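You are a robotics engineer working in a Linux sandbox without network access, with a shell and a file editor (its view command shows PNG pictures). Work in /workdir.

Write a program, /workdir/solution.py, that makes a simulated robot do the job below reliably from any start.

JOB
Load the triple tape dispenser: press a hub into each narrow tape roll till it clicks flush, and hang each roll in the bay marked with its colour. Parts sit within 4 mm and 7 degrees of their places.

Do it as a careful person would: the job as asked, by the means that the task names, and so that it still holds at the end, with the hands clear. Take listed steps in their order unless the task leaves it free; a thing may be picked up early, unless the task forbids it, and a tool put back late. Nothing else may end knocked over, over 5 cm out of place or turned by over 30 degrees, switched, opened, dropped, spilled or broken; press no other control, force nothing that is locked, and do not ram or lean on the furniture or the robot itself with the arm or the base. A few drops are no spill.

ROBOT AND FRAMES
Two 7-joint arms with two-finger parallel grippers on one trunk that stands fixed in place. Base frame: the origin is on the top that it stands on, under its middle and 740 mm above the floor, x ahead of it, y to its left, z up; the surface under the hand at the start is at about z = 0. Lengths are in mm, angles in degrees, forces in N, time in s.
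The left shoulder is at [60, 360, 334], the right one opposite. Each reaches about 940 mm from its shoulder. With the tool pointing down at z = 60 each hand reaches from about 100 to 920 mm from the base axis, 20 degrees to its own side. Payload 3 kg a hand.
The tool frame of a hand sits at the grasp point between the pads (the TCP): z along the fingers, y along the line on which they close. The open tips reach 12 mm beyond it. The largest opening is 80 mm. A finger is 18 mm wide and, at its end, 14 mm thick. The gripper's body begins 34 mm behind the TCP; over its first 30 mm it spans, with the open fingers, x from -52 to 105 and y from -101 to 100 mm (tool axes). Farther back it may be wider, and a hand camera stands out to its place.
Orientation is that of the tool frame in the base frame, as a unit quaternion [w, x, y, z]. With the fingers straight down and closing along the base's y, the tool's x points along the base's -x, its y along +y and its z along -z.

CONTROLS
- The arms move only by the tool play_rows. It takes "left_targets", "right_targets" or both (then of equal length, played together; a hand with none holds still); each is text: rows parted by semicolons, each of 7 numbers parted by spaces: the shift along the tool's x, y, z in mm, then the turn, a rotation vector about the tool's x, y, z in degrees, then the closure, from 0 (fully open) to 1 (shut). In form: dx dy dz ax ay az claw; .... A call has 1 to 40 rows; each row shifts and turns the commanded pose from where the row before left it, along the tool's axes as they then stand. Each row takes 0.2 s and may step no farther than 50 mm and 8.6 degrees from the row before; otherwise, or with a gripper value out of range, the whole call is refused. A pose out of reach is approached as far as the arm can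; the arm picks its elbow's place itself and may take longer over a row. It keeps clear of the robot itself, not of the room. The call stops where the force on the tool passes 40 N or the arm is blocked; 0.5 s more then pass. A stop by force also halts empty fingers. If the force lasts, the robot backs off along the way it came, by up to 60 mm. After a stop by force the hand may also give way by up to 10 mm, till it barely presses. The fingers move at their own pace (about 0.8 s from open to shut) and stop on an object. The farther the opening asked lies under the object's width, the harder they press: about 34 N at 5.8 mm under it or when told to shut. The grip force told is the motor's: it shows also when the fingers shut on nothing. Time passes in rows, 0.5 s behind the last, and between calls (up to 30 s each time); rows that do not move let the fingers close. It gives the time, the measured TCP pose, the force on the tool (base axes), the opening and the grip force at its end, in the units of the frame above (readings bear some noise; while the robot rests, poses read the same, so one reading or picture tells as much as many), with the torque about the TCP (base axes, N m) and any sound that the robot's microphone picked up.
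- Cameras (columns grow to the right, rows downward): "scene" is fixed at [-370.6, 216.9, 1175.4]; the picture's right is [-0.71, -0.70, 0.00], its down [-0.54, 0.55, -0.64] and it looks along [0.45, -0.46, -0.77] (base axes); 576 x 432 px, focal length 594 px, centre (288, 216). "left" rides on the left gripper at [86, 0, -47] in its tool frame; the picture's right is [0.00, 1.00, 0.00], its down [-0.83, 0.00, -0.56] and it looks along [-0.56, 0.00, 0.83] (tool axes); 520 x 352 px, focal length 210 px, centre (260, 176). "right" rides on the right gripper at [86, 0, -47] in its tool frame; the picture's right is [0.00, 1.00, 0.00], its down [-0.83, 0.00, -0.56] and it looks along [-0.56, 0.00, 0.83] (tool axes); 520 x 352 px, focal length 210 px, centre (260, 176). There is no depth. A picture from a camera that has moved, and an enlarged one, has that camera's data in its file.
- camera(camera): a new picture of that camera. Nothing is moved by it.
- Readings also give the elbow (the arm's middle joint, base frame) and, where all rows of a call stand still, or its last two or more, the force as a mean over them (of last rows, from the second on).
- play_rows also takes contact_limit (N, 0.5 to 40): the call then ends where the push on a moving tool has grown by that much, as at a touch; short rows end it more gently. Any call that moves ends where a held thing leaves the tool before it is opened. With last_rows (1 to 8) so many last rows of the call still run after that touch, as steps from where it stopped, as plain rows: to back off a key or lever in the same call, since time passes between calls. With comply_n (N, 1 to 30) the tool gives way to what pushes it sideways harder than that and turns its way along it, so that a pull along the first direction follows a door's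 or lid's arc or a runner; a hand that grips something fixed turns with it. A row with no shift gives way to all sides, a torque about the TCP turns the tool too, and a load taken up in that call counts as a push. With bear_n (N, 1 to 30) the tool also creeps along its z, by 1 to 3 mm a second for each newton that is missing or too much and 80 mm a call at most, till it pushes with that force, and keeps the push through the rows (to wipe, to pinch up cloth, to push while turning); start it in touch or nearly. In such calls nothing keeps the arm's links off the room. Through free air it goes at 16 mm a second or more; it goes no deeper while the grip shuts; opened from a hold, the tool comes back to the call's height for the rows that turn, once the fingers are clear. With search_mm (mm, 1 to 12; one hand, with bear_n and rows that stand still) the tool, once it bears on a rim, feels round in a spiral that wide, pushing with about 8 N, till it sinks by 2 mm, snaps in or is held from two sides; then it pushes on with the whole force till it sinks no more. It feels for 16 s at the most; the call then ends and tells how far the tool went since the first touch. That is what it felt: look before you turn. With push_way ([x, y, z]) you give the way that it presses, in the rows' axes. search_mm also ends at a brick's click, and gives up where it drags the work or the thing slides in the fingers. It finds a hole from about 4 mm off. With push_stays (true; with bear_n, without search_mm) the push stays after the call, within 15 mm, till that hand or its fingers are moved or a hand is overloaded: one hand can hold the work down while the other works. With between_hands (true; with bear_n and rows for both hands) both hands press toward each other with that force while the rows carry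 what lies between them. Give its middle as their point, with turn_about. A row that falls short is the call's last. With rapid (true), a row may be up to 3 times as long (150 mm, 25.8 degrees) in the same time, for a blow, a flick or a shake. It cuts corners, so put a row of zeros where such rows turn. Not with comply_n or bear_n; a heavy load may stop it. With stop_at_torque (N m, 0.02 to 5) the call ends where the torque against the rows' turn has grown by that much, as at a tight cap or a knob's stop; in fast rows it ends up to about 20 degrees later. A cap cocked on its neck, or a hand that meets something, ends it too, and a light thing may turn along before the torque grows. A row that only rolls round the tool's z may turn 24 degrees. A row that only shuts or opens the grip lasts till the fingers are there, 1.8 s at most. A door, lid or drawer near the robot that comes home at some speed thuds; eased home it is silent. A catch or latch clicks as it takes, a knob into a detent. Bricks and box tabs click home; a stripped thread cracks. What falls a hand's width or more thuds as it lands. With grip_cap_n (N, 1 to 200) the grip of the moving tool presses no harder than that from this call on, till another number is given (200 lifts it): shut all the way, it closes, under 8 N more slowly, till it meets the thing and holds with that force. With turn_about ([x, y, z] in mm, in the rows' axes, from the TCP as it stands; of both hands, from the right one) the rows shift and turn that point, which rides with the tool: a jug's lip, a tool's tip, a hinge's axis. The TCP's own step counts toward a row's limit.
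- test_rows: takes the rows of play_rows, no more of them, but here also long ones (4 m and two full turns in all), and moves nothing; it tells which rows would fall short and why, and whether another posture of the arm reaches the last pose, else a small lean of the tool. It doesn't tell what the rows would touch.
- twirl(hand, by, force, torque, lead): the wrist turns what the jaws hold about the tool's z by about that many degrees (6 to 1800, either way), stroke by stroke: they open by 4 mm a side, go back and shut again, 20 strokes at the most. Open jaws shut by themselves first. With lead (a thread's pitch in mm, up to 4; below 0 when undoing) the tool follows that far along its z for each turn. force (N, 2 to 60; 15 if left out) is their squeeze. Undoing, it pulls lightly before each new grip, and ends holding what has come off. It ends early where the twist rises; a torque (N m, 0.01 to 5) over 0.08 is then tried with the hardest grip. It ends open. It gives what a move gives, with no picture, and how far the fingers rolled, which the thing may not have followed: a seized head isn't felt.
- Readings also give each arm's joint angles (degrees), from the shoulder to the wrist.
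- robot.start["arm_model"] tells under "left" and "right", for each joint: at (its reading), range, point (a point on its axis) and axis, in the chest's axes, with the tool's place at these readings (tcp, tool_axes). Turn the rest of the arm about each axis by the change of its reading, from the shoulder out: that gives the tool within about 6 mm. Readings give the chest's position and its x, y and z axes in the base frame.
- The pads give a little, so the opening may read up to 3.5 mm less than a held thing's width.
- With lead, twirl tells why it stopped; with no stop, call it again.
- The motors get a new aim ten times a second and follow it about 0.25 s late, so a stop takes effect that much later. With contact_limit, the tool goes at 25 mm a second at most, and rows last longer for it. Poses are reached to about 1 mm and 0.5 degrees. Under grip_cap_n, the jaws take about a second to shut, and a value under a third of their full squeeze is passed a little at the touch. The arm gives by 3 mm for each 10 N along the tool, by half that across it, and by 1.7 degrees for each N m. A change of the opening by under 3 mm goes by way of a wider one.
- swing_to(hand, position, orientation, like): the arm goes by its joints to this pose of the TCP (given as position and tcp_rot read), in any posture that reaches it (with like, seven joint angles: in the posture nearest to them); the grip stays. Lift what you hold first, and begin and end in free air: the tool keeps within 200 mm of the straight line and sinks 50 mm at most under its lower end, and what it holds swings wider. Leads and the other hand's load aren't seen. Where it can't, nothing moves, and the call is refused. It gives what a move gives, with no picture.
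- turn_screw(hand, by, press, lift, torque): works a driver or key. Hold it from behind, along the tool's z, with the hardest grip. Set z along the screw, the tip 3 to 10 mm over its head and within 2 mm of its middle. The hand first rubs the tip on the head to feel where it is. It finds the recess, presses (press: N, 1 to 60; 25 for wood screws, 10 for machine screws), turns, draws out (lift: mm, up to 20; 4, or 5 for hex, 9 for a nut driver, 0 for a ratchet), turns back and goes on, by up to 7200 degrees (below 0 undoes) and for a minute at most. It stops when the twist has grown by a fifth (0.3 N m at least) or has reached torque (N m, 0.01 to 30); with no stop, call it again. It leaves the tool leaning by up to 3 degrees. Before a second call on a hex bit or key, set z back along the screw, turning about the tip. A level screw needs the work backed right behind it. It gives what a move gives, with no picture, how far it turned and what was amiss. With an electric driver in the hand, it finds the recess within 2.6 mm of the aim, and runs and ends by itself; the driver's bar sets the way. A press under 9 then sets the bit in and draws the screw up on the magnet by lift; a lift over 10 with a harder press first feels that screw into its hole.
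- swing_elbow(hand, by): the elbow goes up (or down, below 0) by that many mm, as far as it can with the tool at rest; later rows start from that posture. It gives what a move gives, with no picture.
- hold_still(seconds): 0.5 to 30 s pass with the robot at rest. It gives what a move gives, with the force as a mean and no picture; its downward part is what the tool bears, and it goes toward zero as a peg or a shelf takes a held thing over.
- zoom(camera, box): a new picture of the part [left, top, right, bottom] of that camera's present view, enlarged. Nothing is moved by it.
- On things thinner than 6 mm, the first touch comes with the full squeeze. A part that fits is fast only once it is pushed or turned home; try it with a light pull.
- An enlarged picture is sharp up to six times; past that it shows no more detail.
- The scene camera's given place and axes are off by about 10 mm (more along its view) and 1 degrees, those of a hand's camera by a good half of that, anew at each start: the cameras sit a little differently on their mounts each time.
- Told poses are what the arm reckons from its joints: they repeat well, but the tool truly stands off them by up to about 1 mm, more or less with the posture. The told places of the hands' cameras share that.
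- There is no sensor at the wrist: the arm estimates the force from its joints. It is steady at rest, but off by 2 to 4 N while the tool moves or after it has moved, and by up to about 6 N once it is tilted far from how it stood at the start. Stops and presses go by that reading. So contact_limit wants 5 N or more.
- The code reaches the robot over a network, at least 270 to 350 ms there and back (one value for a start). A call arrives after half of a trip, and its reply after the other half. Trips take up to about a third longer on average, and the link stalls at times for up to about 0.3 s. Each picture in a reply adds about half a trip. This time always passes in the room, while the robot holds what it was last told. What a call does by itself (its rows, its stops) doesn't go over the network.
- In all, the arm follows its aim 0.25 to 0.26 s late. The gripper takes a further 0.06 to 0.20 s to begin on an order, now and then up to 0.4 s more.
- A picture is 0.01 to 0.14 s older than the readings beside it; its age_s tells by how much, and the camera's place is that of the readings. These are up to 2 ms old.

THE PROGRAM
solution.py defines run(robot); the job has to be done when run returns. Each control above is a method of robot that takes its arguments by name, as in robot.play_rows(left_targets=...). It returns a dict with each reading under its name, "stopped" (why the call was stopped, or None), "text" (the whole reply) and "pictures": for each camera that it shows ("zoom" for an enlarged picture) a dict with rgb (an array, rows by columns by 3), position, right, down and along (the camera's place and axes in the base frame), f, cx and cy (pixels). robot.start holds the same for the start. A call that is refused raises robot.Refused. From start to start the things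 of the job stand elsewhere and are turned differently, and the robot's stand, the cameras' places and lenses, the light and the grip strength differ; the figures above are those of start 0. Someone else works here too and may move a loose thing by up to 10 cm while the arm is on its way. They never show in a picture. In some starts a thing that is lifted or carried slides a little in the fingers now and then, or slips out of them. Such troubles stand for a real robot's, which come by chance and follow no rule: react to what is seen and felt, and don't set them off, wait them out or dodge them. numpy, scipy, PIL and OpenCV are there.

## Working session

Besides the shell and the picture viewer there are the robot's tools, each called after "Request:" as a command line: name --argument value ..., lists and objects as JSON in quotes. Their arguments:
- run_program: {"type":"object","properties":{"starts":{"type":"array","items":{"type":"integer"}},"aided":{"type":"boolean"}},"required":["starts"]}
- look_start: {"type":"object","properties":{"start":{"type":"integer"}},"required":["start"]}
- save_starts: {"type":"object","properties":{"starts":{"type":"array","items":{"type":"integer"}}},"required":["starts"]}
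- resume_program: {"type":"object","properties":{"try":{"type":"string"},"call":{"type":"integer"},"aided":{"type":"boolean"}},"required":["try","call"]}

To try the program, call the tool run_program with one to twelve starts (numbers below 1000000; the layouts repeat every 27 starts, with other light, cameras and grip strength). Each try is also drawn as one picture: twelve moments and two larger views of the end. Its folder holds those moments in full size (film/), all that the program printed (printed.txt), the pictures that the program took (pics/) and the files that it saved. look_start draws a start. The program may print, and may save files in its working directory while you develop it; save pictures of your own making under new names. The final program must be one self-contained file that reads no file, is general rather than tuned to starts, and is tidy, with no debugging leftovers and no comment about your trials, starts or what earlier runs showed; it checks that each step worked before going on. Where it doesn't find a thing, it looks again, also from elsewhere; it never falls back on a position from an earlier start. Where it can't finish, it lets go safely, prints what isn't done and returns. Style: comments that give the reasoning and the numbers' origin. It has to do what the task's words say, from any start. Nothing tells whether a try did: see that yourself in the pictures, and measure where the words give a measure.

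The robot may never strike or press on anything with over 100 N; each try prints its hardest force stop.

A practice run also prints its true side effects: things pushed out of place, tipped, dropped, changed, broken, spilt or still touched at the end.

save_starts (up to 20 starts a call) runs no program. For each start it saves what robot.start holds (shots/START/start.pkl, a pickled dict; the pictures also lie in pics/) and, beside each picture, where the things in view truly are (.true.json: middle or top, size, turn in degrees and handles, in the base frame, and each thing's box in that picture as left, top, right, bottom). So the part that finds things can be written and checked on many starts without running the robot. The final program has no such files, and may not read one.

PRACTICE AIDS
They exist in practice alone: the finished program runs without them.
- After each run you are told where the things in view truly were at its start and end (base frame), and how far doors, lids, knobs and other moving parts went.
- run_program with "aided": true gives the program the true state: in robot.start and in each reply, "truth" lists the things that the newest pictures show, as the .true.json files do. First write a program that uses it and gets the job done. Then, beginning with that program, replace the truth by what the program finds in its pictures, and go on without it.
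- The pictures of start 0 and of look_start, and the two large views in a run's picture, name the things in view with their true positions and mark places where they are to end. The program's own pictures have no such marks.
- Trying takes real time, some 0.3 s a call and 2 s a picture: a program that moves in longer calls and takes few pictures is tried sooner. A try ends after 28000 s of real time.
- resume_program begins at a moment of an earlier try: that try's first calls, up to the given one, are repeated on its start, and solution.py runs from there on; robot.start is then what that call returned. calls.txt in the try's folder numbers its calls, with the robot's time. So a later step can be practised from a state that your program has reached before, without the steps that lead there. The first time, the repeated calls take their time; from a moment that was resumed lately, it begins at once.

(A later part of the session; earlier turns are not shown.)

```bash
cd /workdir; cat src/a_base.py src/b_vision.py
```

```text
"""Loads the triple tape dispenser.

The right hand and its camera do the work:
1. look over the bench and calibrate the camera's mount on what it sees;
2. lay each roll over a hole of the roll board, as the hub's pin stands out of the roll;
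3. take a hub by its pin and press it in till it snaps;
4. stand the roll on its edge, take it anew by its faces, and lower it into its bay.
Every step begins with a close look and ends with a check. The next step is always chosen from
what was seen last, so a thing that was moved or slipped is found again and dealt with anew.

Lengths are in mm, angles in degrees, forces in N.
"""
import collections
import contextlib
import copy
import itertools
import re

import cv2
import numpy as np
from scipy.ndimage import uniform_filter
from scipy.optimize import least_squares
from scipy.spatial.transform import Rotation

X, Y, Z = np.eye(3)

# Sizes of the parts, as measured in calibrated pictures.
ROLL_R, TAPE_R, BORE_R = 54.0, 41.5, 38.0  # outside, border of tape and cardboard core, bore
WALL_R = (ROLL_R + BORE_R) / 2
HALF = 12.0                                # half the width of a roll and of a hub's drum
HUB_R = 37.5
# Where the corners of the chamfers at their rims appear, as radius and height.
ROLL_RIM, HUB_RIM = [(53.2, 11.7), (53.8, 11.1)], [(35.8, HALF), (HUB_R, 8.0)]
PIN_R, PIN_HALF = 5.0, 21.0
PIN_TOP = 43.5                             # between 42 on the bench and 45 in a board's hole
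BOARD_HALF, BOARD_Z, HOLE_R = np.array([130.0, 122.0]), 12.0, 15.0
HOLES = np.array([[-70.0, -60.6, BOARD_Z], [70.0, -60.6, BOARD_Z], [0.0, 60.6, BOARD_Z]])
# The dispenser, in its own frame: x across the bays, y from the cutter to the back, z up.
BAY_X = {"red": -50.0, "green": 0.0, "yellow": 50.0}
DISPENSER_HALF = np.array([78.0, 105.0])
MARK_Y, MARK_Z, MARK_HALF = -86.0, 93.0, np.array([15.6, 10.7])
WALL_Z, SLOT_Y, AXLE_Z = 90.0, 35.0, 70.0

# The hand's camera in the tool frame (columns: right, down, along), from the robot's data.
CAMERA_AT = np.array([86.0, 0.0, -47.0])
CAMERA_AXES = np.array([[0.0, -0.827, -0.5622], [1.0, 0.0, 0.0], [0.0, -0.5622, 0.827]])


class Setback(Exception):
    """A step did not work; the bench has to be looked at again."""


class Moved(Setback):
    """A part was found again at another place, so the step has to be planned anew."""


# ---------------------------------------------------------------------------------- geometry

def norm(v):
    return np.linalg.norm(v, axis=-1)


def unit(v):
    return v / norm(v)[..., None]


def rot(v):
    return Rotation.from_rotvec(v, degrees=True).as_matrix()


def rotvec(R):
    return Rotation.from_matrix(R).as_rotvec(degrees=True)


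def bearing(v):
    return np.degrees(np.arctan2(v[1], v[0]))


def apart(a, b):
    """The distance of two points as seen from above."""
    return norm((a - b)[..., :2])


def frame(z, x):
    """Axes with this z, and with x as near to the given one as can be."""
    z = unit(z)
    x = unit(x - z * (x @ z))
    return np.c_[x, np.cross(z, x), z]


def spokes(n):
    angle = np.linspace(0, 2 * np.pi, n, endpoint=False)
    return np.c_[np.cos(angle), np.sin(angle), np.zeros(n)]


def grid(xs, ys, zs):
    return np.array(list(itertools.product(xs, ys, zs)), float)


def outside(excess):
    """The distance to a box from how far a point lies beyond its faces; below 0 inside."""
    return norm(np.maximum(excess, 0)) + np.minimum(excess.max(-1), 0)


def to_cylinder(points, radius, half):
    return outside(np.c_[norm(points[:, :2]) - radius, abs(points[:, 2]) - half])


def to_dispenser(points):
    """The distance to its hull: the cutter's block, and walls that slope to 50 at both ends."""
    top = np.interp(points[..., 1], [-70, 0, 70, 105], [52, WALL_Z, WALL_Z, 52])
    walls = abs(points) - [*DISPENSER_HALF, 0]
    walls[..., 2] = 0.8 * (points[..., 2] - top)
    block = abs(points - MARK_Y * Y) - [DISPENSER_HALF[0], 19, MARK_Z + 2]
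    return np.minimum(outside(walls), outside(block))


class Pose:
    """A place and axes. The z of a roll or hub is its axle."""

    def __init__(self, p=(0, 0, 0), R=np.eye(3)):
        self.p, self.R = np.array(p, float), np.array(R, float)

    def __matmul__(self, other):
        return Pose(self.p + self.R @ other.p, self.R @ other.R)

    def __add__(self, shift):
        return Pose(self.p + shift, self.R)

    def __call__(self, points):
        return np.asarray(points) @ self.R.T + self.p

    def local(self, points):
        return (points - self.p) @ self.R

    def inverse(self):
        return Pose(-self.p @ self.R, self.R.T)

    @property
    def axis(self):
        return self.R[:, 2]

    @property
    def tilt(self):
        return np.degrees(np.arccos(min(1.0, abs(self.R[2, 2]))))


def turned_like(pose, like):
    """The same place of a round part, with axes as near to those of another pose as can be."""
    return Pose(pose.p, frame(pose.axis * np.copysign(1, pose.axis @ like.axis), like.R[:, 0]))


# ------------------------------------------------------------------------------------ vision

# Hue range and least saturation after white balance. Wood lies at a hue of 29 to 36.
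HUES = {"red": (-15, 14, 0.25), "green": (115, 160, 0.2), "yellow": (35.5, 52, 0.35),
        "blue": (215, 245, 0.3), "wood": (22, 40, 0.15)}


class View:
    """A picture of the right hand's camera, with its geometry and its colour contrasts."""

    def __init__(self, picture, tcp, opening):
        self.told = Pose(picture["position"],
                         np.c_[picture["right"], picture["down"], picture["along"]])
        self.f = picture["f"]
        self.centre = np.array([picture["cx"], picture["cy"]]) - 0.5
        self.opening = opening
        # What hides the things behind it: rolls and hubs as (pose, radius), and the dispenser.
        self.blockers, self.dispenser = [], None
        self.correct(np.zeros(6), np.zeros(3))
        self.offset = self.tool.p - tcp.p

        # Bench, walls and robot are grey, which gives the white balance.
        rgb = cv2.GaussianBlur(picture["rgb"].astype(np.float32), (0, 0), 0.7)
        grey = rgb[(np.ptp(rgb, axis=2) < 0.22 * rgb.max(2)) & (rgb.max(2) > 35)]
        if len(grey) > 500:
            rgb /= np.median(grey / grey.mean(1, keepdims=True), axis=0)
        hue, saturation, value = cv2.split(cv2.cvtColor(rgb, cv2.COLOR_RGB2HSV))
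        hue = (hue + 60) % 360 - 60
        self.mask = {name: np.float32((hue > low) & (hue < high) & (saturation > least))
                     for name, (low, high, least) in HUES.items()}
        self.mask["grey"] = np.float32(saturation < 0.12)
        self.mask["dark"] = np.float32(value < 0.55 * np.median(value)) * (1 - self.mask["blue"])
        self.value = value / 120

        # Each contrast is high on its part and lower on what borders it. They are scaled so
        # that a clear edge steps by 0.1 or more. Glare makes the yellow tape as pale as the
        # wood, so its contrast is a plain difference, which added white leaves as it is.
        # It also greys a hub's rim; squaring keeps the rim's outer edge the stronger one.
        r, g, b = cv2.split(rgb)

        def excess(one, other):
            return (one - other) / (one + other + 20)

        self.contrast = {"red": excess(r, g).clip(0), "green": excess(g, np.maximum(r, b)),
                         "yellow": (np.minimum(r, g) - 0.3 * r - 0.7 * b) / 80,
                         "dark": -self.value ** 2 / np.median(self.value),
                         "light": rgb.min(2) / 120, "warm": (np.maximum(r, g) - b) / 120,
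                         "cold": (b - r) / 120}
        for images, colour in itertools.product((self.mask, self.contrast), BAY_X):
            # Closing wipes out the print on the tape, whose edges would mislead the fits.
            images[colour] = cv2.morphologyEx(images[colour], cv2.MORPH_CLOSE, annulus(0, 4.3, 1))

    def correct(self, mount, offset):
        """Puts the camera where the calibration says it is."""
        self.eye = (self.told + -offset) @ Pose(mount[:3], rot(mount[3:]))
        self.tool = (self.told + -offset) @ Pose(CAMERA_AT, CAMERA_AXES).inverse()

    def pixel(self, points):
        d = self.eye.local(points)
        return self.centre + self.f * d[..., :2] / np.maximum(d[..., 2:], 1)

    def ground(self, pixels, z):
        """The points at height z that these pixels show."""
        d = (np.asarray(pixels) - self.centre) / self.f @ self.eye.R[:, :2].T + self.eye.axis
        return self.eye.p + d * (z - self.eye.p[2]) / np.minimum(d[..., 2:], -1e-3)

    def shows(self, points):
        """Which points lie in the picture, and not behind the hand or a blocker."""
        seen = (abs(self.pixel(points) - self.centre) < self.centre - 3).all(-1)
        seen &= ~behind_hand(self.tool.local(self.eye.p), self.tool.local(points), self.opening)
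        for pose, radius in self.blockers:
            seen &= ~behind_drum(pose.local(self.eye.p), pose.local(points), radius + 2)
        if self.dispenser:
            for ahead in (2, 20, 40, 70):
                sight = points + ahead * unit(self.eye.p - points)
                seen &= to_dispenser(self.dispenser.local(sight)) > 2
        return seen

    def past(self, blockers, dispenser=None):
        """The same view, less what these things hide."""
        view = copy.copy(self)
        view.blockers, view.dispenser = blockers, dispenser
        return view

    def moved(self, tool, opening):
        """The view's geometry as it would be with the tool at another pose."""
        view = copy.copy(self)
        view.tool, view.eye = tool, tool @ self.tool.inverse() @ self.eye
        view.opening = opening
        return view

    def plan(self, image, z, step):
        """The image as seen from straight above: points at height z, values, visibility."""
        # Beyond 55 degrees from the vertical, parts are too foreshortened to be known.
        reach = 1.45 * (self.eye.p[2] - z)
        x, y = np.mgrid[-reach:reach:step, -reach:reach:step]
        points = np.dstack([x + self.eye.p[0], y + self.eye.p[1], np.full_like(x, z)])
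        return points, sample(image, self.pixel(points)), np.float32(self.shows(points))


def behind_hand(eye, points, opening):
    """Which points (tool frame) the fingers or the gripper's body hide from the eye."""
    hidden = np.zeros(points.shape[:-1], bool)
    ray = points - eye
    for side in (10.0, -10.0):  # the lines of sight are cut with both sides of the fingers
        share = (side - eye[0]) / np.minimum(ray[..., 0], -1e-6)
        y, z = abs(eye[1] + share * ray[..., 1]) - opening / 2, eye[2] + share * ray[..., 2]
        finger = (z < 14) & (y > -1) & (y < 17 + np.clip(3 - z, 0, 25))
        hidden |= (share < 1) & (finger | (z < -28))
    return hidden


def behind_drum(eye, points, radius):
    """Which points a roll or hub hides from the eye, all in its own frame."""
    ray = points - eye + 1e-6
    cuts = (np.array([-HALF - 1, HALF + 1]) - eye[2]) / ray[..., 2:]
    first, last = np.maximum(cuts.min(-1), 0), np.minimum(cuts.max(-1), 1)
    nearest = np.clip(-(ray[..., :2] @ eye[:2]) / norm(ray[..., :2]) ** 2, first, last)
    return (first < last) & (norm(eye[:2] + nearest[..., None] * ray[..., :2]) < radius)


def sample(image, pixels):
    pixels = np.float32(np.clip(pixels, -9, 9999))
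    rows = pixels if pixels.ndim == 3 else pixels[None]
    values = cv2.remap(image, rows[..., 0], rows[..., 1], cv2.INTER_CUBIC,
                       borderMode=cv2.BORDER_REPLICATE)
    return values.reshape(pixels.shape[:-1])


def annulus(inner, outer, step):
    n = int(outer / step)
    radius = step * np.hypot(*np.mgrid[-n:n + 1, -n:n + 1])
    return np.uint8((radius >= inner) & (radius <= outer))


def mean_in(values, kernel):
    return cv2.filter2D(values, -1, np.float32(kernel) / kernel.sum())


def peaks(points, score, least, spacing, most):
    found = []
    while len(found) < most and score.max() > least:
        found.append(points[np.unravel_index(score.argmax(), score.shape)])
        score = np.where(apart(points, found[-1]) < spacing, least, score)
    return found


# An outline is a list of edges in a part's own frame, as seen from an eye in that frame. An
# edge is (contrast, points, directions along it, directions in which the contrast falls).

def circle(contrast, radius, z, falls=1, n=48):
    out = spokes(n)
    return contrast, out * radius + z * Z, np.cross(Z, out), out * falls


def silhouette(contrast, eye, rim):
    """The outline of a chamfered drum: the rims between a visible and a hidden surface."""
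    radius, side = rim[1]
    upper = np.array([(0, rim[0][1]), *rim])
    profile = np.r_[upper, upper[::-1] * [1, -1]]
    out = spokes(64)
    normals = [dr * Z - dz * out for dr, dz in unit(np.diff(profile, axis=0))]
    edges = []
    for (r, z), above, below in zip(profile[1:], normals, normals[1:]):
        points = out * r + z * Z
        keep = (above * (eye - points)).sum(1) * (below * (eye - points)).sum(1) < 0
        edges.append((contrast, points[keep], np.cross(Z, out[keep]), (above + below)[keep]))
    if norm(eye[:2]) > max(1.2 * radius, 0.6 * abs(eye[2])):  # the side's two limbs show
        for turn in np.degrees(np.arccos(radius / norm(eye[:2]))) * np.array([1, -1]):
            limb = rot((bearing(eye) + turn) * Z)[:, 0]
            for z in (side - 1.5, 1.5 - side):  # beside the tape's print
                edges.append(line(contrast, radius * limb + z * Z, 0.8 * Z, limb, 4))
    return edges


def roll_outline(colour):
    def outline(eye):
        edges = silhouette(colour, eye, ROLL_RIM)
        if abs(eye[2]) - HALF > 0.3 * norm(eye):  # the face is seen well enough
            edges.append(circle(colour, TAPE_R, np.sign(eye[2]) * HALF, falls=-1, n=64))
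        return edges
    return outline


def pin_outline(eye):
    return [circle("light", PIN_R, np.sign(eye[2]) * PIN_HALF, n=20)]


def hub_outline(eye):
    return silhouette("dark", eye, HUB_RIM) + pin_outline(eye)


def hole_outline(eye):
    return [circle("cold", HOLE_R, 0.0, n=32)]


def board_outline(eye):
    contrast, points, along, falls = hole_outline(eye)[0]
    edges = [(contrast, points + hole, along, falls) for hole in HOLES]
    across, lengthwise = BOARD_HALF[0] * X, BOARD_HALF[1] * Y
    for side in (1, -1):
        edges.append(line("cold", BOARD_Z * Z + side * across, 0.9 * lengthwise, -side * X, 24))
        edges.append(line("cold", BOARD_Z * Z + side * lengthwise, 0.9 * across, -side * Y, 24))
    return edges


def line(contrast, middle, half, falls, n=8):
    points = middle + np.linspace(-1, 1, n)[:, None] * half
    return contrast, points, np.tile(unit(half), (n, 1)), np.tile(falls, (n, 1))


def marks_outline(eye):
    edges = []
    for x, side in itertools.product(BAY_X.values(), (1, -1)):
        middle = np.array([x, MARK_Y, MARK_Z])
        across, along = MARK_HALF[0] * X, MARK_HALF[1] * Y
        edges.append(line("warm", middle + side * across, 0.7 * along, side * X))
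        edges.append(line("warm", middle + side * along, 0.7 * across, side * Y))
    return edges


def find_edges(view, pose, outline, reach):
    """Seeks the steepest fall of contrast within reach (pixels) across each outline point.

    Gives the visible points, their edges' pixels, the normals there and which were found.
    """
    steps = np.arange(-reach - 1, reach + 1.01, 0.5)
    parts = [(np.zeros((0, 3)), np.zeros((0, 2)), np.zeros((0, 2)), np.zeros(0, bool))]
    for contrast, points, along, falls in outline(pose.local(view.eye.p)):
        seen = view.shows(pose(points))
        if not seen.any():
            continue
        points, along, falls = points[seen], along[seen], falls[seen]
        pixels = view.pixel(pose(points))
        normal = unit(view.pixel(pose(points + 0.1 * along)) - pixels)[:, ::-1] * [-1, 1]
        outward = view.pixel(pose(points + 0.1 * falls)) - pixels
        normal *= np.sign((outward * normal).sum(1))[:, None]
        profile = sample(view.contrast[contrast],
                         pixels[:, None] + normal[:, None] * steps[:, None])
        fall = profile[:, :-2] - profile[:, 2:]
        k = fall[:, 1:-1].argmax(1) + 1
        before, peak, after = (fall[np.arange(len(k)), k + i] for i in (-1, 0, 1))
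        found = (peak > 0.015) & (peak >= before) & (peak >= after)
        vertex = 0.25 * (before - after) / np.minimum(before - 2 * peak + after, -1e-6)
        parts.append((points, pixels + normal * (steps[k + 1] + vertex)[:, None], normal, found))
    return [np.concatenate(column) for column in zip(*parts)]


# How far a fit may move a part from its first guess: shifts along and turns about its axes.
FLAT = np.array([50, 50, 0, 0, 0, 0])
FLAT_TURN = np.array([50, 50, 0, 0, 0, 20])
ON_EDGE = np.array([0, 50, 50, 20, 0, 0])
FREE = np.array([50, 50, 5, 10, 10, 0])


def fit(views, guess, outline, freedom, reaches=(6, 4, 2.5, 1.5)):
    """Lays a part's outline onto the edges in the views.

    Gives its pose, and the share of its visible outline within a pixel or 0.7 mm of an edge.
    """
    def moved(x):
        return guess @ Pose((x * freedom)[:3], rot((x * freedom)[3:]))

    def misses(x):
        pose = moved(x)
        return np.concatenate([((view.pixel(pose(points)) - pixels) * normal).sum(1)[found]
                               for view, (points, pixels, normal, found) in zip(views, edges)])

    def tamed(x):  # Cauchy's loss for the edges, so that false ones count for little
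        miss = misses(x) / (reach / 4)
        return np.r_[np.sign(miss) * np.sqrt(np.log1p(miss ** 2)) * reach / 4, 0.3 * x]

    x, visible = np.zeros(6), 0
    for reach in reaches:
        edges = [find_edges(view, moved(x), outline, reach) for view in views]
        if sum(edge[3].sum() for edge in edges) < 15:
            return guess, 0.0
        # An outline that slides into hiding must not gain by it.
        visible = max(0.9 * visible, sum(len(edge[3]) for edge in edges))
        x = least_squares(tamed, x, max_nfev=15).x
    pixel = min(norm(view.eye.p - guess.p) / view.f for view in views)
    return moved(x), (abs(misses(x)) < max(1, 0.7 / pixel)).sum() / visible


def share_of(view, colour, points):
    """The share of the visible points that have this colour."""
    points = points[view.shows(points)]
    return sample(view.mask[colour], view.pixel(points)).mean() if len(points) else 0.0


def lying_roll(view, colour):
    """The pose of this roll if it lies on a face in the view: a coloured ring of its size."""
    step = 3.0
    points, values, seen = view.plan(view.contrast[colour], BOARD_Z + 2 * HALF, step)
    values = np.maximum(values, 0) * seen

    def level(inner, outer):
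        kernel = annulus(inner, outer, step)
        return mean_in(values, kernel) / np.maximum(mean_in(seen, kernel), 0.6)

    # The ring has to stand out from the bore inside it and from the bench around it.
    score = level(TAPE_R + 2, ROLL_R - 2) - np.maximum(level(24, 36), level(64, 72))
    for top in peaks(points, score, 0.03, 40, 3):
        pose, support = fit([view], Pose(top - HALF * Z), roll_outline(colour), FREE)
        face = pose(spokes(36) * (TAPE_R + ROLL_R) / 2 + HALF * Z)
        if support > 0.65 and view.shows(face).mean() > 0.6 and share_of(view, colour, face) > 0.5:
            return pose
    return None


def standing_hubs(view):
    """The hubs that show their pin's end: a light dot of 10 mm amid a black disc."""
    step = 1.5
    points, light, seen = view.plan(view.contrast["light"], PIN_TOP, step)
    value = sample(view.value, view.pixel(points))
    dot = mean_in(light, annulus(0, 3.5, step))
    around = cv2.dilate(cv2.blur(value, (3, 3)), annulus(12, 17, step))
    hubs = []
    for top in peaks(points, seen * dot / (around + 0.08), 1.15, 30, 8):
        pose, support = fit([view], Pose(top - PIN_HALF * Z), hub_outline, FREE, (5, 3, 2, 1.5))
        if support > 0.65 and view.shows(pose(spokes(24) * HUB_R)).mean() > 0.6:
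            hubs.append(pose)
    return hubs


def surface(colour):
    """Points on what a roll or hub has of its colour, and their normals times their area."""
    radius, rings = (HUB_R, [(15, 16), (30, 14)]) if colour == "dark" else (ROLL_R, [(48, 12)])
    out = spokes(24)
    patches = [(radius * out + z * Z, 8 * radius * out) for z in (-9, 0, 9)]
    patches += [(r * out + side * HALF * Z, 0 * out + side * width * r * Z)
                for r, width in rings for side in (1, -1)]
    return [np.concatenate(column) for column in zip(*patches)]


def any_pose(views, colour, middle):
    """The pose near middle in which a part covers the most of its colour and the least else.

    This finds parts that stand on edge or lean on something. It draws random poses, and then
    ever closer ones round the best.
    """
    points, normals = surface(colour)
    # Blue counts for little, as the dispenser may be in front.
    masks = [2 * view.mask[colour] - 1 + 0.6 * view.mask["blue"] for view in views]
    random = np.random.default_rng(0)
    places, axles = middle[None], np.zeros((1, 3))
    for spread in (25, 12, 8, 5, 3, 2):
        parents = random.integers(len(places), size=900 if spread > 10 else 300)
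        places = places[parents] + random.normal(0, spread, (len(parents), 3))
        axles = unit(axles[parents] + random.normal(0, spread / 50, places.shape))
        across = unit(np.cross(axles, Z))
        axes = np.stack([across, np.cross(axles, across), axles], axis=1)
        spots, areas = points @ axes + places[:, None], normals @ axes
        score = 0
        for view, mask in zip(views, masks):
            sight = (view.eye.p - spots) / norm(view.eye.p - middle)
            size = (areas * sight).sum(-1).clip(0) / norm(sight) ** 3
            score += (size * sample(mask, view.pixel(spots)) * view.past([]).shows(spots)).sum(1)
        best = np.argsort(-score * (spots[..., 2].min(1) > -8))[:25]
        places, axles = places[best], axles[best]
    return Pose(places[0], frame(axles[0] * np.sign(axles[0, 2]), X + Y / 3))


def colour_clouds(views, colour, vacant):
    """The middles of the places where all views that show them see this colour."""
    points = np.moveaxis(np.mgrid[-80:740:9, -1060:560:9, 10:140:14], 0, -1).astype(float)
    flat = points.reshape(len(points), -1, 3)
    seen = np.array([view.past([]).shows(flat) & (unit(view.eye.p - flat)[..., 2] > 0.6)
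                     for view in views])
    hits = (seen * [sample(view.mask[colour], view.pixel(flat)) > 0.5 for view in views]).sum(0)
    cloud = (hits >= min(2, len(views))) & (hits > 0.7 * seen.sum(0))
    cloud[cloud] = vacant(flat[cloud])
    return peaks(points, uniform_filter(np.float32(cloud).reshape(points.shape[:3]), (9, 9, 5)),
                 0.02, 70, 3)


def roll_board(views):
    """The roll board's pose: where its shape covers the most wood and the least bench."""
    step = 5.0
    x, y = np.mgrid[-100:700:step, -1000:500:step]
    points = np.dstack([x, y, np.full_like(x, BOARD_Z)])
    votes, weights = np.zeros_like(x), np.zeros_like(x)
    for view in views:
        pixels = view.pixel(points)
        weight = view.shows(points) * (unit(view.eye.p - points)[..., 2] > 0.55)
        votes += weight * (sample(view.mask["wood"], pixels) - sample(view.mask["grey"], pixels))
        weights += weight
    votes = np.float32(votes / np.maximum(weights, 1))
    u, v = step * np.mgrid[-37:38, -37:38]
    best = (0.0, None)
    for yaw in range(0, 360, 3):
        local = np.dstack([u, v, 0 * u]) @ rot(yaw * Z)
        shape = np.float32((abs(local[..., :2]) < BOARD_HALF).all(-1))
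        # The holes count fourfold, as they alone tell the board from its half turn.
        shape[apart(local[:, :, None], HOLES).min(-1) < HOLE_R] = -4
        score = cv2.filter2D(votes, -1, shape / (shape > 0).sum(), borderType=cv2.BORDER_CONSTANT)
        if score.max() > best[0]:
            middle = points[np.unravel_index(score.argmax(), score.shape)]
            best = (score.max(), Pose(middle - BOARD_Z * Z, rot(yaw * Z)))
    if best[0] < 0.3:
        return None
    pose, support = fit(views, best[1], board_outline, FLAT_TURN)
    return pose if support > 0.5 else None


def colour_marks(view, colour):
    """The middles of patches of a mark's size that are framed in blue."""
    count, labels, stats, _ = cv2.connectedComponentsWithStats(np.uint8(view.mask[colour]))
    for label in range(1, count):
        if 25 < stats[label, cv2.CC_STAT_AREA] < 9000:
            patch = np.uint8(labels == label)
            border = cv2.dilate(patch, np.ones((11, 11))) > cv2.dilate(patch, np.ones((5, 5)))
            points = view.ground(np.argwhere(patch)[:, ::-1], MARK_Z)
            middle, size, _ = cv2.minAreaRect(np.float32(points[:, :2]))
            fits = 22 < max(size) < 38 and 13 < min(size) < 29  # a mark is 31 by 21
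            if fits and view.mask["blue"][border].mean() > 0.3:
                yield np.array([*middle, 0.0])


def dispenser_in(view):
    """The dispenser's pose, from two or three of its marks. The leaflet's are half the size."""
    marks = [(x, mark) for colour, x in BAY_X.items() for mark in colour_marks(view, colour)]
    for (x, one), (next_x, other) in itertools.combinations(marks, 2):
        if next_x > x and abs(norm(other - one) / (next_x - x) - 1) < 0.12:
            guess = Pose(one, frame(Z, other - one)) @ Pose([-x, -MARK_Y, 0])
            # The height is left free at first, as the camera may not be calibrated yet.
            pose, support = fit([view], guess, marks_outline, FLAT_TURN + [0, 0, 20, 0, 0, 0])
            if support > 0.8 and abs(pose.p[2]) < 25:
                return pose
    return None


def dispenser_has_moved(view, pose):
    """Whether the view shows bare bench where the dispenser was, or its blue beside that place."""
    inside = pose(grid([-60, 0, 60], [-88, -45, 0, 45, 88], [25]))
    bare = sample(view.mask["grey"] * (1 - view.mask["dark"]), view.pixel(inside)) > 0.5
    blue = cv2.erode(view.mask["blue"] * (view.contrast["cold"] > 0.12), np.ones((5, 5)))
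    lines = view.ground(np.argwhere(blue[::6, ::6])[:, None, ::-1] * 6,
                        np.arange(0.0, 100, 10)[:, None])
    gap = to_dispenser(pose.local(lines)).min(-1)
    stray = (gap > 15) & (gap < 110) & (lines[:, 0, 0] < 440)  # farther back is the leaflet's blue
    return stray.sum() > 12 or (bare & view.shows(inside)).sum() > 3
```

```bash
cd /workdir; cat src/c_motion.py src/d_bench.py
```

```text
# ------------------------------------------------------------------------------------ motion

SHOULDER = np.array([60.0, -360.0, 334.0])  # the right one
DOWN = np.diag([1.0, -1.0, -1.0])           # fingers down, camera side toward x
# From the arm's model: each joint's axis and the link behind it.
LINKS = [(Z, 0 * Z), (Y, 0 * Z), (Z, 82.5 * X + 316 * Z), (Y, 384 * Z - 82.5 * X),
         (Z, 0 * Z), (Y, -88 * X), (Z, 207 * Z)]
# Where the arm is at ease: within the joints' ranges, and with the elbow about upright (joint 3).
LOWEST = np.array([-161, -96, -30, 9, -161, -30, -206])
HIGHEST = np.array([161, 96, 30, 172, 161, 176, 116])


def down(yaw, pitch=0.0):
    """Tool axes with the camera side toward yaw. A positive pitch raises that side."""
    return rot(yaw * Z) @ DOWN @ rot(pitch * Y)


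def chain(joints):
    """The frames of the right arm's joints and of its tool: 3 is the elbow, 4 the wrist."""
    frames = [Pose(SHOULDER)]
    for angle, (axis, link) in zip(joints, LINKS):
        frames.append(frames[-1] @ Pose(R=rot(angle * axis)) @ Pose(link))
    return frames


def follow(joints, tool):
    """The joint angles after a short straight move, for which the arm turns its joints least."""
    for share in (0.5, 1, 1):
        *frames, end = chain(joints)
        axes = np.array([joint.R @ axis for joint, (axis, _) in zip(frames, LINKS)])
        speeds = np.c_[np.radians(np.cross(axes, end.p - [joint.p for joint in frames])), axes]
        miss = np.r_[tool.p - end.p, rotvec(tool.R @ end.R.T)]
        joints = joints + share * miss @ np.linalg.pinv(speeds)
    return joints


def posture(tool):
    """The right arm's joint angles for a pose with the elbow straight up, or None.

    Each angle of the last joint fixes the wrist's place and so the arm; the right one has
    joint 6 square to the forearm. The ranges leave room for the elbow's drift.
    """
    if not -198 < to_polar(tool)[3] < 108:  # a leaning hand has to straighten up on its way
        return None
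    q7 = np.radians(np.arange(-198.0, 108.0))
    cos, sin = np.cos(q7)[:, None], np.sin(q7)[:, None]
    x6, y6 = cos * tool.R[:, 0] - sin * tool.R[:, 1], sin * tool.R[:, 0] + cos * tool.R[:, 1]
    wrist = tool.p + 88 * x6 - 207 * tool.axis - SHOULDER
    upper, fore = np.hypot(82.5, 316), np.hypot(82.5, 384)
    bend = np.clip((norm(wrist) ** 2 - upper ** 2 - fore ** 2) / (2 * upper * fore), -1, 1)
    q4 = np.arccos(bend) + np.arctan2(82.5, 316) + np.arctan2(82.5, 384)
    q1 = np.arctan2(wrist[:, 1], wrist[:, 0])
    q2 = np.arctan2(norm(wrist[:, :2]), wrist[:, 2]) - np.arctan2(
        82.5 - 82.5 * np.cos(q4) + 384 * np.sin(q4), 316 + 82.5 * np.sin(q4) + 384 * np.cos(q4))
    x4, y4, z4 = Rotation.from_euler("ZY", np.c_[q1, q2 + q4]).as_matrix().transpose(2, 0, 1)
    q5 = np.arctan2(-(x4 * y6).sum(1), (y4 * y6).sum(1))
    q6 = np.arctan2(-(z4 * x6).sum(1), z4 @ tool.axis)
    joints = np.degrees(np.c_[q1, q2, 0 * q1, q4, q5, q6, q7])
    skew = abs((z4 * y6).sum(1))
    skew += ((joints < [-140, -90, -1, 40, -95, -25, -200])
             | (joints > [140, 90, 1, 171, 95, 170, 110])).any(1)
    return joints[skew.argmin()] if skew.min() < 0.015 else None


def to_polar(tool):
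    """A pose as the arm sees it: 1 / reach, azimuth, height, wrist turn and two tilts."""
    lean = np.cross(tool.axis, -Z)
    upright = rot(unit(lean + 1e-9) * np.degrees(np.arcsin(min(1, norm(lean))))) @ tool.R
    azimuth = bearing(tool.p - SHOULDER)
    turn = (azimuth + 180 - bearing(upright[:, 0]) + 225) % 360 - 225  # joint 7's range
    return np.r_[1 / apart(tool.p, SHOULDER), azimuth, tool.p[2], turn,
                 rotvec(upright.T @ tool.R)[:2]]


def from_polar(polar):
    nearness, azimuth, z, turn, tilt_x, tilt_y = polar
    x, y, _ = SHOULDER + rot(azimuth * Z)[:, 0] / nearness
    return Pose([x, y, z], down(azimuth + 180 - turn) @ rot([tilt_x, tilt_y, 0]))


def through(corners):
    """Poses a row apart that lead from the first corner through the others."""
    poses = []
    for one, other in zip(corners, corners[1:]):
        a, b = to_polar(one), to_polar(other)
        n = int(np.ceil(max(norm(other.p - one.p) / 32, abs(b - a)[3:].max() / 7) - 0.2))
        poses += [from_polar(a + (b - a) * (i + 1) / n) for i in range(n)]
    return [*poses[:-1], corners[-1]]


# Points on the hand's hull in the tool frame: the gripper's body, the box on its back, the
# camera with its stalk, and the wrist.
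HAND = np.r_[grid([-25, 0, 25], np.linspace(-100, 100, 9), [-34, -70, -105]),
             grid([-52], [-13, 13], [-40, -82]),
             grid([88], [-16, 16], [-34, -80]), grid([65, 105], [-16, 16], [-57]),
             *(55 * spokes(8) - z * Z for z in (130, 190, 250))]


def finger_points(opening):
    """Points on both fingers. They are 14 thick at the pads and flare out behind them."""
    finger = np.concatenate([grid([-9, 0, 9], [0, thick], [z])
                             for z, thick in ((12, 14), (0, 15), (-12, 21), (-24, 28))])
    finger[:, 1] += opening / 2
    return np.r_[finger, finger * [1, -1, 1]]


def drum_points(radius):
    return np.r_[radius * spokes(16) + HALF * Z, radius * spokes(16) - HALF * Z]


class Arm:
    """One arm with its gripper, and its latest readings."""

    def __init__(self, robot, side):
        self.robot, self.side = robot, side
        self.sounds = []
        self.note(robot.start)
        self.closure = float(np.clip(1 - self.opening / 80, 0, 1))

    def note(self, reply):
        w, x, y, z = reply[f"{self.side}_tcp_rot"]
        self.pose = Pose(reply[f"{self.side}_position"],
                         Rotation.from_quat([x, y, z, w]).as_matrix())
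        self.opening = reply[f"{self.side}_opening"]
        self.joints = np.array(reply[f"{self.side}_joint angles"])
        self.stopped = reply.get("stopped")
        # A hub's catch snaps as it takes and pops as it lets go.
        self.sounds += re.findall("snap|pop", reply.get("text", "").partition("heard")[2])

    def play(self, rows, **options):
        for first in range(0, len(rows), 40):
            text = ";".join(" ".join(f"{v:.3f}" for v in (*row, self.closure))
                            for row in rows[first:first + 40])
            self.note(self.robot.play_rows(**{f"{self.side}_targets": text}, **options))
            if self.stopped:
                break

    def rows(self, poses, step):
        rows, now = [], self.pose
        for pose in poses:
            turn = rotvec(now.R.T @ pose.R)
            n = int(max(norm(pose.p - now.p) / step, norm(turn) / 8)) + 1
            rows += [(*(pose.p - now.p) / n @ now.R @ rot(turn * i / n), *turn / n)
                     for i in range(n)]
            now = pose
        return rows

    def go(self, *poses, step=40):
        """Moves through free air, where any stop is a setback."""
        self.play(self.rows(poses, step))
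        if self.stopped or norm(self.pose.p - poses[-1].p) > 12:
            raise Setback(f"the {self.side} hand did not get there ({self.stopped})")

    def feel(self, *poses, step=5):
        """Moves slowly till it touches something; tells how far from the goal it ended."""
        # The force reading wanders by up to 4 N in motion, so 8 N is a sure touch.
        self.play(self.rows(poses, step), contact_limit=8)
        return norm(self.pose.p - poses[-1].p)

    def jaws(self, opening):
        if abs(1 - opening / 80 - self.closure) > 0.01:
            self.closure = 1 - opening / 80
            self.play([np.zeros(6)])
            if self.stopped:  # a stop halts the fingers too
                self.play([np.zeros(6)])

    def holds(self, width):
        """Whether the shut fingers are on something this wide; the pads give up to 3.5 mm."""
        return self.closure == 1 and width - 3.5 < self.opening < width + 3

    def swing(self, pose, like):
        x, y, z, w = Rotation.from_matrix(pose.R).as_quat().tolist()
        self.note(self.robot.swing_to(hand=self.side, position=pose.p.tolist(),
                                      orientation=[w, x, y, z], like=list(map(float, like))))
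        if self.stopped:
            raise Setback(f"the {self.side} arm was stopped ({self.stopped})")


# The pose of a held part in the tool frame, its width between the pads, and the opening on the
# way in. That leaves 9 to 13 mm of play a side, as far as the hub's rim and the bore allow.
Grip = collections.namedtuple("Grip", "pose width opening")


def pin_grip(pitch, cant=0):
    """Across the pin, with the fingertips 2 mm over the hub's web."""
    tool = Pose((17.5 + abs(pitch) / 15 + abs(cant) / 2) * Z, rot(cant * X) @ down(0, pitch))
    return Grip(tool.inverse(), 2 * PIN_R, 28.0)


def wall_grip(pitch, side):
    """On a roll's wall, with the fingertips 4 mm over its lower face."""
    tool = Pose([0, side * WALL_R, 4 + abs(pitch) / 10], down(0, pitch))
    return Grip(tool.inverse(), ROLL_R - BORE_R, 36.0)


def edge_grips(radius):
    """On both faces of a standing part.

    On a roll the fingertips end 3.5 short of the hub's face, as they would push the hub out of
    its catch. On a hub they only take the rim, which stands out of a bay far enough.
    """
    middle = (51.3 if radius == ROLL_R else 40.5) * Z
    return [Grip(Pose(middle, frame(Y, X)), 2 * HALF, opening) for opening in (50.0, BAY_OPENING)]


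BAY_OPENING = 31.0  # any wider, and the fingers would touch the roll in the next bay
PITCHES = (0, 10, 20, 30, 45, -10, -20, -35)  # leaning reaches parts beside an arm's foot
PIN_GRIPS = [pin_grip(pitch) for pitch in PITCHES]
# A hub can tip by 16 degrees on its pin, so in a tight place the hand may lean sideways too.
CANTED_GRIPS = [pin_grip(pitch, cant) for pitch in PITCHES for cant in (14, -14)]
WALL_GRIPS = [wall_grip(pitch, side) for pitch in PITCHES[:5] for side in (1, -1)]


def way_out(tool, grip):
    """The direction in which open fingers leave the part: along its axle, or straight back."""
    return -tool.axis if abs(grip.pose.axis[1]) > 0.9 else (tool @ grip.pose).axis


def above(tool, back=15.0, up=Z):
    """Where a hold is approached from: 35 up, which frees pin and bore, then back along the
    fingers, which stays in reach beside the arm's foot."""
    return tool + (35 * up - back * tool.axis)

# --------------------------------------------------------------------------------- the bench

class Part:
    """A roll (with its colour) or a hub, where it was last seen."""

    def __init__(self, pose, colour=None):
        self.pose, self.colour = pose, colour
        self.name = f"the {colour} roll" if colour else "a hub"
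        self.radius = ROLL_R if colour else HUB_R
        self.outline = roll_outline(colour) if colour else hub_outline
        self.set_aside = False


BACK_WALL = 748.0  # its x; the bench ends 15 short of it
TURNS = [Pose(R=face @ rot(turn * Z)) for face in (np.eye(3), DOWN) for turn in range(0, 360, 10)]


def parts_in(view):
    rolls = [Part(pose, colour) for colour in BAY_X if (pose := lying_roll(view, colour))]
    return rolls + [Part(pose) for pose in standing_hubs(view)]


class Bench:
    """What is known of the bench, and where the right hand has room on it."""

    def __init__(self):
        self.dispenser = self.board = None
        self.rolls, self.hubs = {}, []  # the hubs are those that are not in a roll
        # The colours that have a hub in them, and those of them whose hub has snapped home.
        self.filled, self.pressed = set(), set()
        self.lean = self.turn = 0  # of the hand and the wrist, where there is a choice

    def parts(self, but=()):
        return [part for part in (*self.rolls.values(), *self.hubs) if part not in but]

    def add(self, part):
        """Notes a part that was seen, unless it is known already. A hub may be in a roll."""
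        if part.colour:
            self.rolls.setdefault(part.colour, part)
            self.rolls = {c: self.rolls[c] for c in BAY_X if c in self.rolls}
            return
        # Stacked parts have their middles 24 or more apart, so a nearer hub is in the roll.
        around = {c for c, roll in self.rolls.items() if norm(part.pose.p - roll.pose.p) < 18}
        self.filled |= around
        if not around and all(norm(part.pose.p - hub.pose.p) > 30 for hub in self.hubs):
            self.hubs.append(part)

    def missing(self):
        return ([Part(None, colour) for colour in BAY_X if colour not in self.rolls]
                + [Part(None) for _ in range(3 - len(self.hubs) - len(self.filled))])

    def move_dispenser(self, pose):
        for roll in list(filter(self.hangs, self.parts())):
            roll.pose = pose @ self.dispenser.inverse() @ roll.pose
        self.dispenser = pose

    def at_hand(self):
        """The parts that are not finished and have nothing on them."""
        return [part for part in self.parts() if not self.hangs(part) and not self.covered(part)]

    def bare(self, part):
        return part.colour is not None and part.colour not in self.filled

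    def unhung(self):
        return [c for c in BAY_X if c not in self.rolls or not self.hangs(self.rolls[c])]

    def blockers(self, but=()):
        return [(part.pose, part.radius) for part in self.parts(but)]

    def bay(self, colour):
        return self.dispenser @ Pose([BAY_X[colour], SLOT_Y, AXLE_Z], frame(X, Y))

    def hangs(self, part):
        if part.colour not in self.pressed:
            return False
        off = self.bay(part.colour).inverse() @ part.pose
        return norm(off.p) < 8 and off.tilt < 7  # with a pin out of its slot it is 12 or more off

    def seated(self, part):
        """Whether it is a roll that lies flat over a hole; the pin has 10 mm of play there."""
        off = part.pose.p - HALF * Z - self.board(HOLES)
        return part.colour is not None and part.pose.tilt < 3 and norm(off).min() < 6

    @property
    def wall(self):
        """The side wall's y at its nearest.

        The work place ends 610 or more to the right of the dispenser and 335 of the roll board,
        and the robot's stand needs the room up to -550.
        """
        clues = [thing.p[1] - room for thing, room in ((self.dispenser, 610), (self.board, 335))
                 if thing]
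        return min(max(clues, default=0), -550)

    def gaps(self, points, but=()):
        """The distance from each point to anything known."""
        # The feet of both arms, as wide as the robot keeps clear of them, and its pole.
        gaps = [to_cylinder(points - [x, y, 0], radius, 340)
                for x, y, radius in ((60, 360, 102), (60, -360, 102), (0, 0, 65))]
        for part in self.parts(but):
            local = part.pose.local(points)
            gaps += [to_cylinder(local, part.radius, HALF), to_cylinder(local, PIN_R, PIN_HALF)]
        if self.dispenser:
            gaps.append(to_dispenser(self.dispenser.local(points)))
        return np.min([*gaps, points[:, 1] - self.wall, BACK_WALL - points[:, 0]], axis=0)

    def gap(self, points, but=()):
        return self.gaps(points, but).min()

    def overhang(self, points):
        """How far the points reach, on average, to where other things may stand.

        Leaflets stand at the back, from x = 440 on and to 330 right of the dispenser; they are
        265 high and lean back by half that. Another job's parts, 45 high, begin 345 left of it.
        """
        x, y, z = points.T
        y = y - self.dispenser.p[1] if self.dispenser else 0 * y
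        leaflet = np.minimum.reduce([x - 440 - 0.45 * z, 285 - z, y + 330])
        return np.maximum(leaflet, np.minimum(y - 345, 55 - z)).clip(0).mean()

    def room(self, tool, opening, part=None):
        """The hand's least distance to anything; the fingers may touch the given part."""
        hull = tool(HAND)
        return min(self.gap(hull, [part]), hull[:, 2].min() - BOARD_Z,
                   self.gap(tool(finger_points(opening)), [part]))

    def elbow_room(self, joints):
        """The distance of the elbow's housing, which reaches 125, to the side wall."""
        return -np.inf if joints is None else chain(joints)[3].p[1] - 125 - self.wall

    def foresee(self, joints, poses):
        """How many of the poses the arm will follow at ease, and how many clear of the wall."""
        least = min(self.elbow_room(joints) - 1, 0)
        easy = len(poses)
        for count, pose in enumerate(poses):
            joints = follow(joints, pose)
            room = self.elbow_room(joints)
            if room < 15 or (joints.clip(LOWEST, HIGHEST) != joints).any():
                easy = min(easy, count)
            if room < least:
                return easy, count
        return easy, len(poses)

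    def best_hold(self, place, grip, part):
        """The best tool pose that has the part at this place in this grip, and its cost.

        Rolls and hubs are round and alike on both faces, so the hand is free to turn about
        their axle and to come from either side.
        """
        best = (np.inf, None)
        for turn in TURNS:
            tool = place @ turn @ grip.pose.inverse()
            out = way_out(tool, grip)
            joints = posture(tool) if tool.axis[2] < -0.5 and out[2] > -0.2 else None
            if joints is None or abs(joints[4]) > 70:
                continue
            # The costs also favour an untwisted forearm and an elbow short of its stop.
            cost = (0.4 * abs(tool.tilt - self.lean) + 0.03 * abs(joints[6] - self.turn)
                    + 0.1 * abs(joints[4]) + 0.5 * max(0, joints[3] - 162)
                    + 5 * self.overhang(tool(HAND)))
            if cost > best[0]:
                continue
            poses = [tool, above(tool)] + ([above(tool, up=out)] if out[2] < 0.9 else [])
            elbow = min(self.elbow_room(posture(pose)) for pose in poses)
            if elbow < 10:
                continue
            room = min(self.room(pose, grip.opening, part) for pose in poses)
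            cost += 0.12 * max(0, 18 - room) ** 2 + max(0, 45 - elbow)
            if room > 3 and cost < best[0]:  # parts and poses are good to about 1 mm each
                best = (cost, tool)
        return best

    def free(self, spot, part, margin=4):
        """Whether the part could lie at the spot."""
        return self.gap(spot + 0.9 * drum_points(part.radius), [part]) > margin and all(
            apart(other.pose.p, spot) > part.radius + other.radius + margin
            for other in self.parts(but=[part]) if other.pose.tilt < 45)

    def covered(self, part):
        """Whether another part lies on it or in it."""
        return any(apart(other.pose.p, part.pose.p) < part.radius + other.radius - 12
                   and other.pose.p[2] > part.pose.p[2] + (-5 if part.colour else 5)
                   for other in self.parts(but=[part]) if other.pose.tilt < 60)

    def spare_spot(self, part):
        """The nearest empty place on the bench where the arm can take the part at any lean."""
        def cost(spot):  # in easy reach, off the holes, and with room for the gripper's body
            return (apart(spot, part.pose.p) + 10 * max(0, abs(apart(spot, SHOULDER) - 450) - 110)
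                    + 20 * max(0, ROLL_R + part.radius + 15 - apart(spot, holes).min())
                    + 3 * max(0, 110 - self.gap(spot[None] + 90 * Z, [part]))
                    + sum(1000 * (not self.free(spot, part, margin)) for margin in (5, 20, 45)))

        holes = self.board(HOLES)
        ys = self.dispenser.p[1] + np.arange(-440, 281, 30)
        return min(grid(range(170, 381, 30), ys, [0]), key=cost)

    def within_reach(self, tool):
        """The pose, moved out from the arm's foot as far as the arm needs to take it."""
        outward = unit((tool.p - SHOULDER) * [1, 1, 0])
        for extra in np.arange(0, 540 - apart(tool.p, SHOULDER), 10):
            pose = tool + extra * outward
            if self.elbow_room(posture(pose)) > 30 and apart(pose(HAND), SHOULDER).min() > 104:
                return pose
        return tool

    def way(self, start, goal, opening, part, grip, lowest=0):
        """The lowest clear way round the arm's foot; a part that slips has not far to fall."""
        def room(tool):
            load = (tool @ grip.pose)(drum_points(part.radius)) if part else tool.p[None]
            over = self.overhang(np.r_[tool(HAND), load])
            return min(self.room(tool, opening, part), self.gap(load, [part]),
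                       load[:, 2].min() - BOARD_Z, 25) - 10 * over

        needed = min(room(start), room(goal), 22) - 2
        if apart(start.p, goal.p) > 170:  # rise first, in case something is moved into the way
            lowest = max(lowest, goal.p[2] - 60)
        best = (-np.inf, None)
        heights = [z for z in (0, 110, 160, 200, 260, 330) if z >= lowest]
        for height, straighten in itertools.product(heights, (False, True)):
            ends = [self.within_reach(end + max(0, height - end.p[2]) * Z) for end in (start, goal)]
            if straighten:  # a leaning hand sweeps wide as it turns
                ends[1:1] = [from_polar(to_polar(end) * [1, 1, 1, 1, 0, 0]) for end in ends]
            poses = map(self.within_reach, through([start, *ends, goal])[:-1])
            poses = through([start, *poses, goal])
            least = min(map(room, poses))
            if least > needed:
                return poses
            if least - height / 100 > best[0]:
                best = (least - height / 100, poses)
        return best[1]


def calibrate(views):
    """Finds how the camera sits on its mount, from marks and pins seen from several sides."""
    # The camera's told place has a small steady offset from the told TCP, which moves go by.
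    offset = np.mean([view.offset for view in views], axis=0)
    sights = []  # view, pixel, height, and how sure that is: a hub may stand on bench or board
    for view in views:
        view.correct(np.zeros(6), offset)
        dispenser = dispenser_in(view)
        if dispenser:
            marks = dispenser([[x, MARK_Y, MARK_Z] for x in BAY_X.values()])
            sights += [(view, pixel, MARK_Z, 0.3) for pixel in view.pixel(marks)]
        for hub in standing_hubs(view):
            hub, support = fit([view], hub, pin_outline, FLAT, (2, 1.5))
            if support > 0.8:
                sights.append((view, view.pixel(hub(PIN_HALF * Z)), PIN_TOP, 3.0))

    def misses(x):
        for view in views:
            view.correct(x[:6], offset)
        errors = [x[:3] / 5, x[3:6] / 0.6]  # a mount is off by about 5 mm and 0.6 degrees
        for point, group in zip(x[6:].reshape(-1, 3), groups):
            errors.append([(point[2] - group[0][2]) / group[0][3]])
            # A fitted outline gives its middle to about a quarter of a pixel.
            errors += [(view.pixel(point) - pixel) / 0.25 for view, pixel, _, _ in group]
        return np.concatenate(errors)

    def spot(sight):
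        return sight[0].ground(sight[1], sight[2])

    mount = np.zeros(6)
    for tolerance, loss in ((24, "soft_l1"), (8, "cauchy")):
        groups = [group for group in clusters(sights, spot, tolerance) if len(group) > 1]
        if sum(map(len, groups)) < 9:
            raise Setback("too few marks and pins were seen to calibrate the camera")
        x = least_squares(misses, np.r_[mount, *(spot(group[0]) for group in groups)],
                          loss=loss, f_scale=2).x
        mount = x[:6]
        misses(x)
    return mount, offset


def clusters(items, place, tolerance):
    groups = []
    for item in items:
        for group in groups:
            if apart(np.mean([place(member) for member in group], axis=0), place(item)) < tolerance:
                group.append(item)
                break
        else:
            groups.append([item])
    return groups


def settle(views, part, guess):
    """A part's pose from several views; level or upright at its resting height if that fits."""
    pose, support = fit(views, guess, part.outline, FREE, (10, 6, 4, 2.5, 1.5))
    # It rests on the bench or a board: on a face, on its pin's end or on its edge. A hub lies on
    # its face only where a hole takes the pin.
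    if pose.tilt < 4:
        heights = [PIN_HALF, BOARD_Z + HALF, BOARD_Z + PIN_HALF] + ([HALF] if part.colour else [])
        axes, freedom = frame(Z, X), FLAT
    elif pose.tilt > 86:
        heights = [part.radius, BOARD_Z + part.radius]
        axes, freedom = frame(pose.axis * [1, 1, 0], Z), ON_EDGE
    else:
        return pose, support
    height = min(heights, key=lambda z: abs(z - pose.p[2]))
    if abs(height - max(pose.p[2], min(heights))) > 4.5:  # it lies on something else
        return pose, support
    resting = Pose(views[0].ground(views[0].pixel(pose.p), height), axes)
    return fit(views, resting, part.outline, freedom, (3, 2, 1.5))
```

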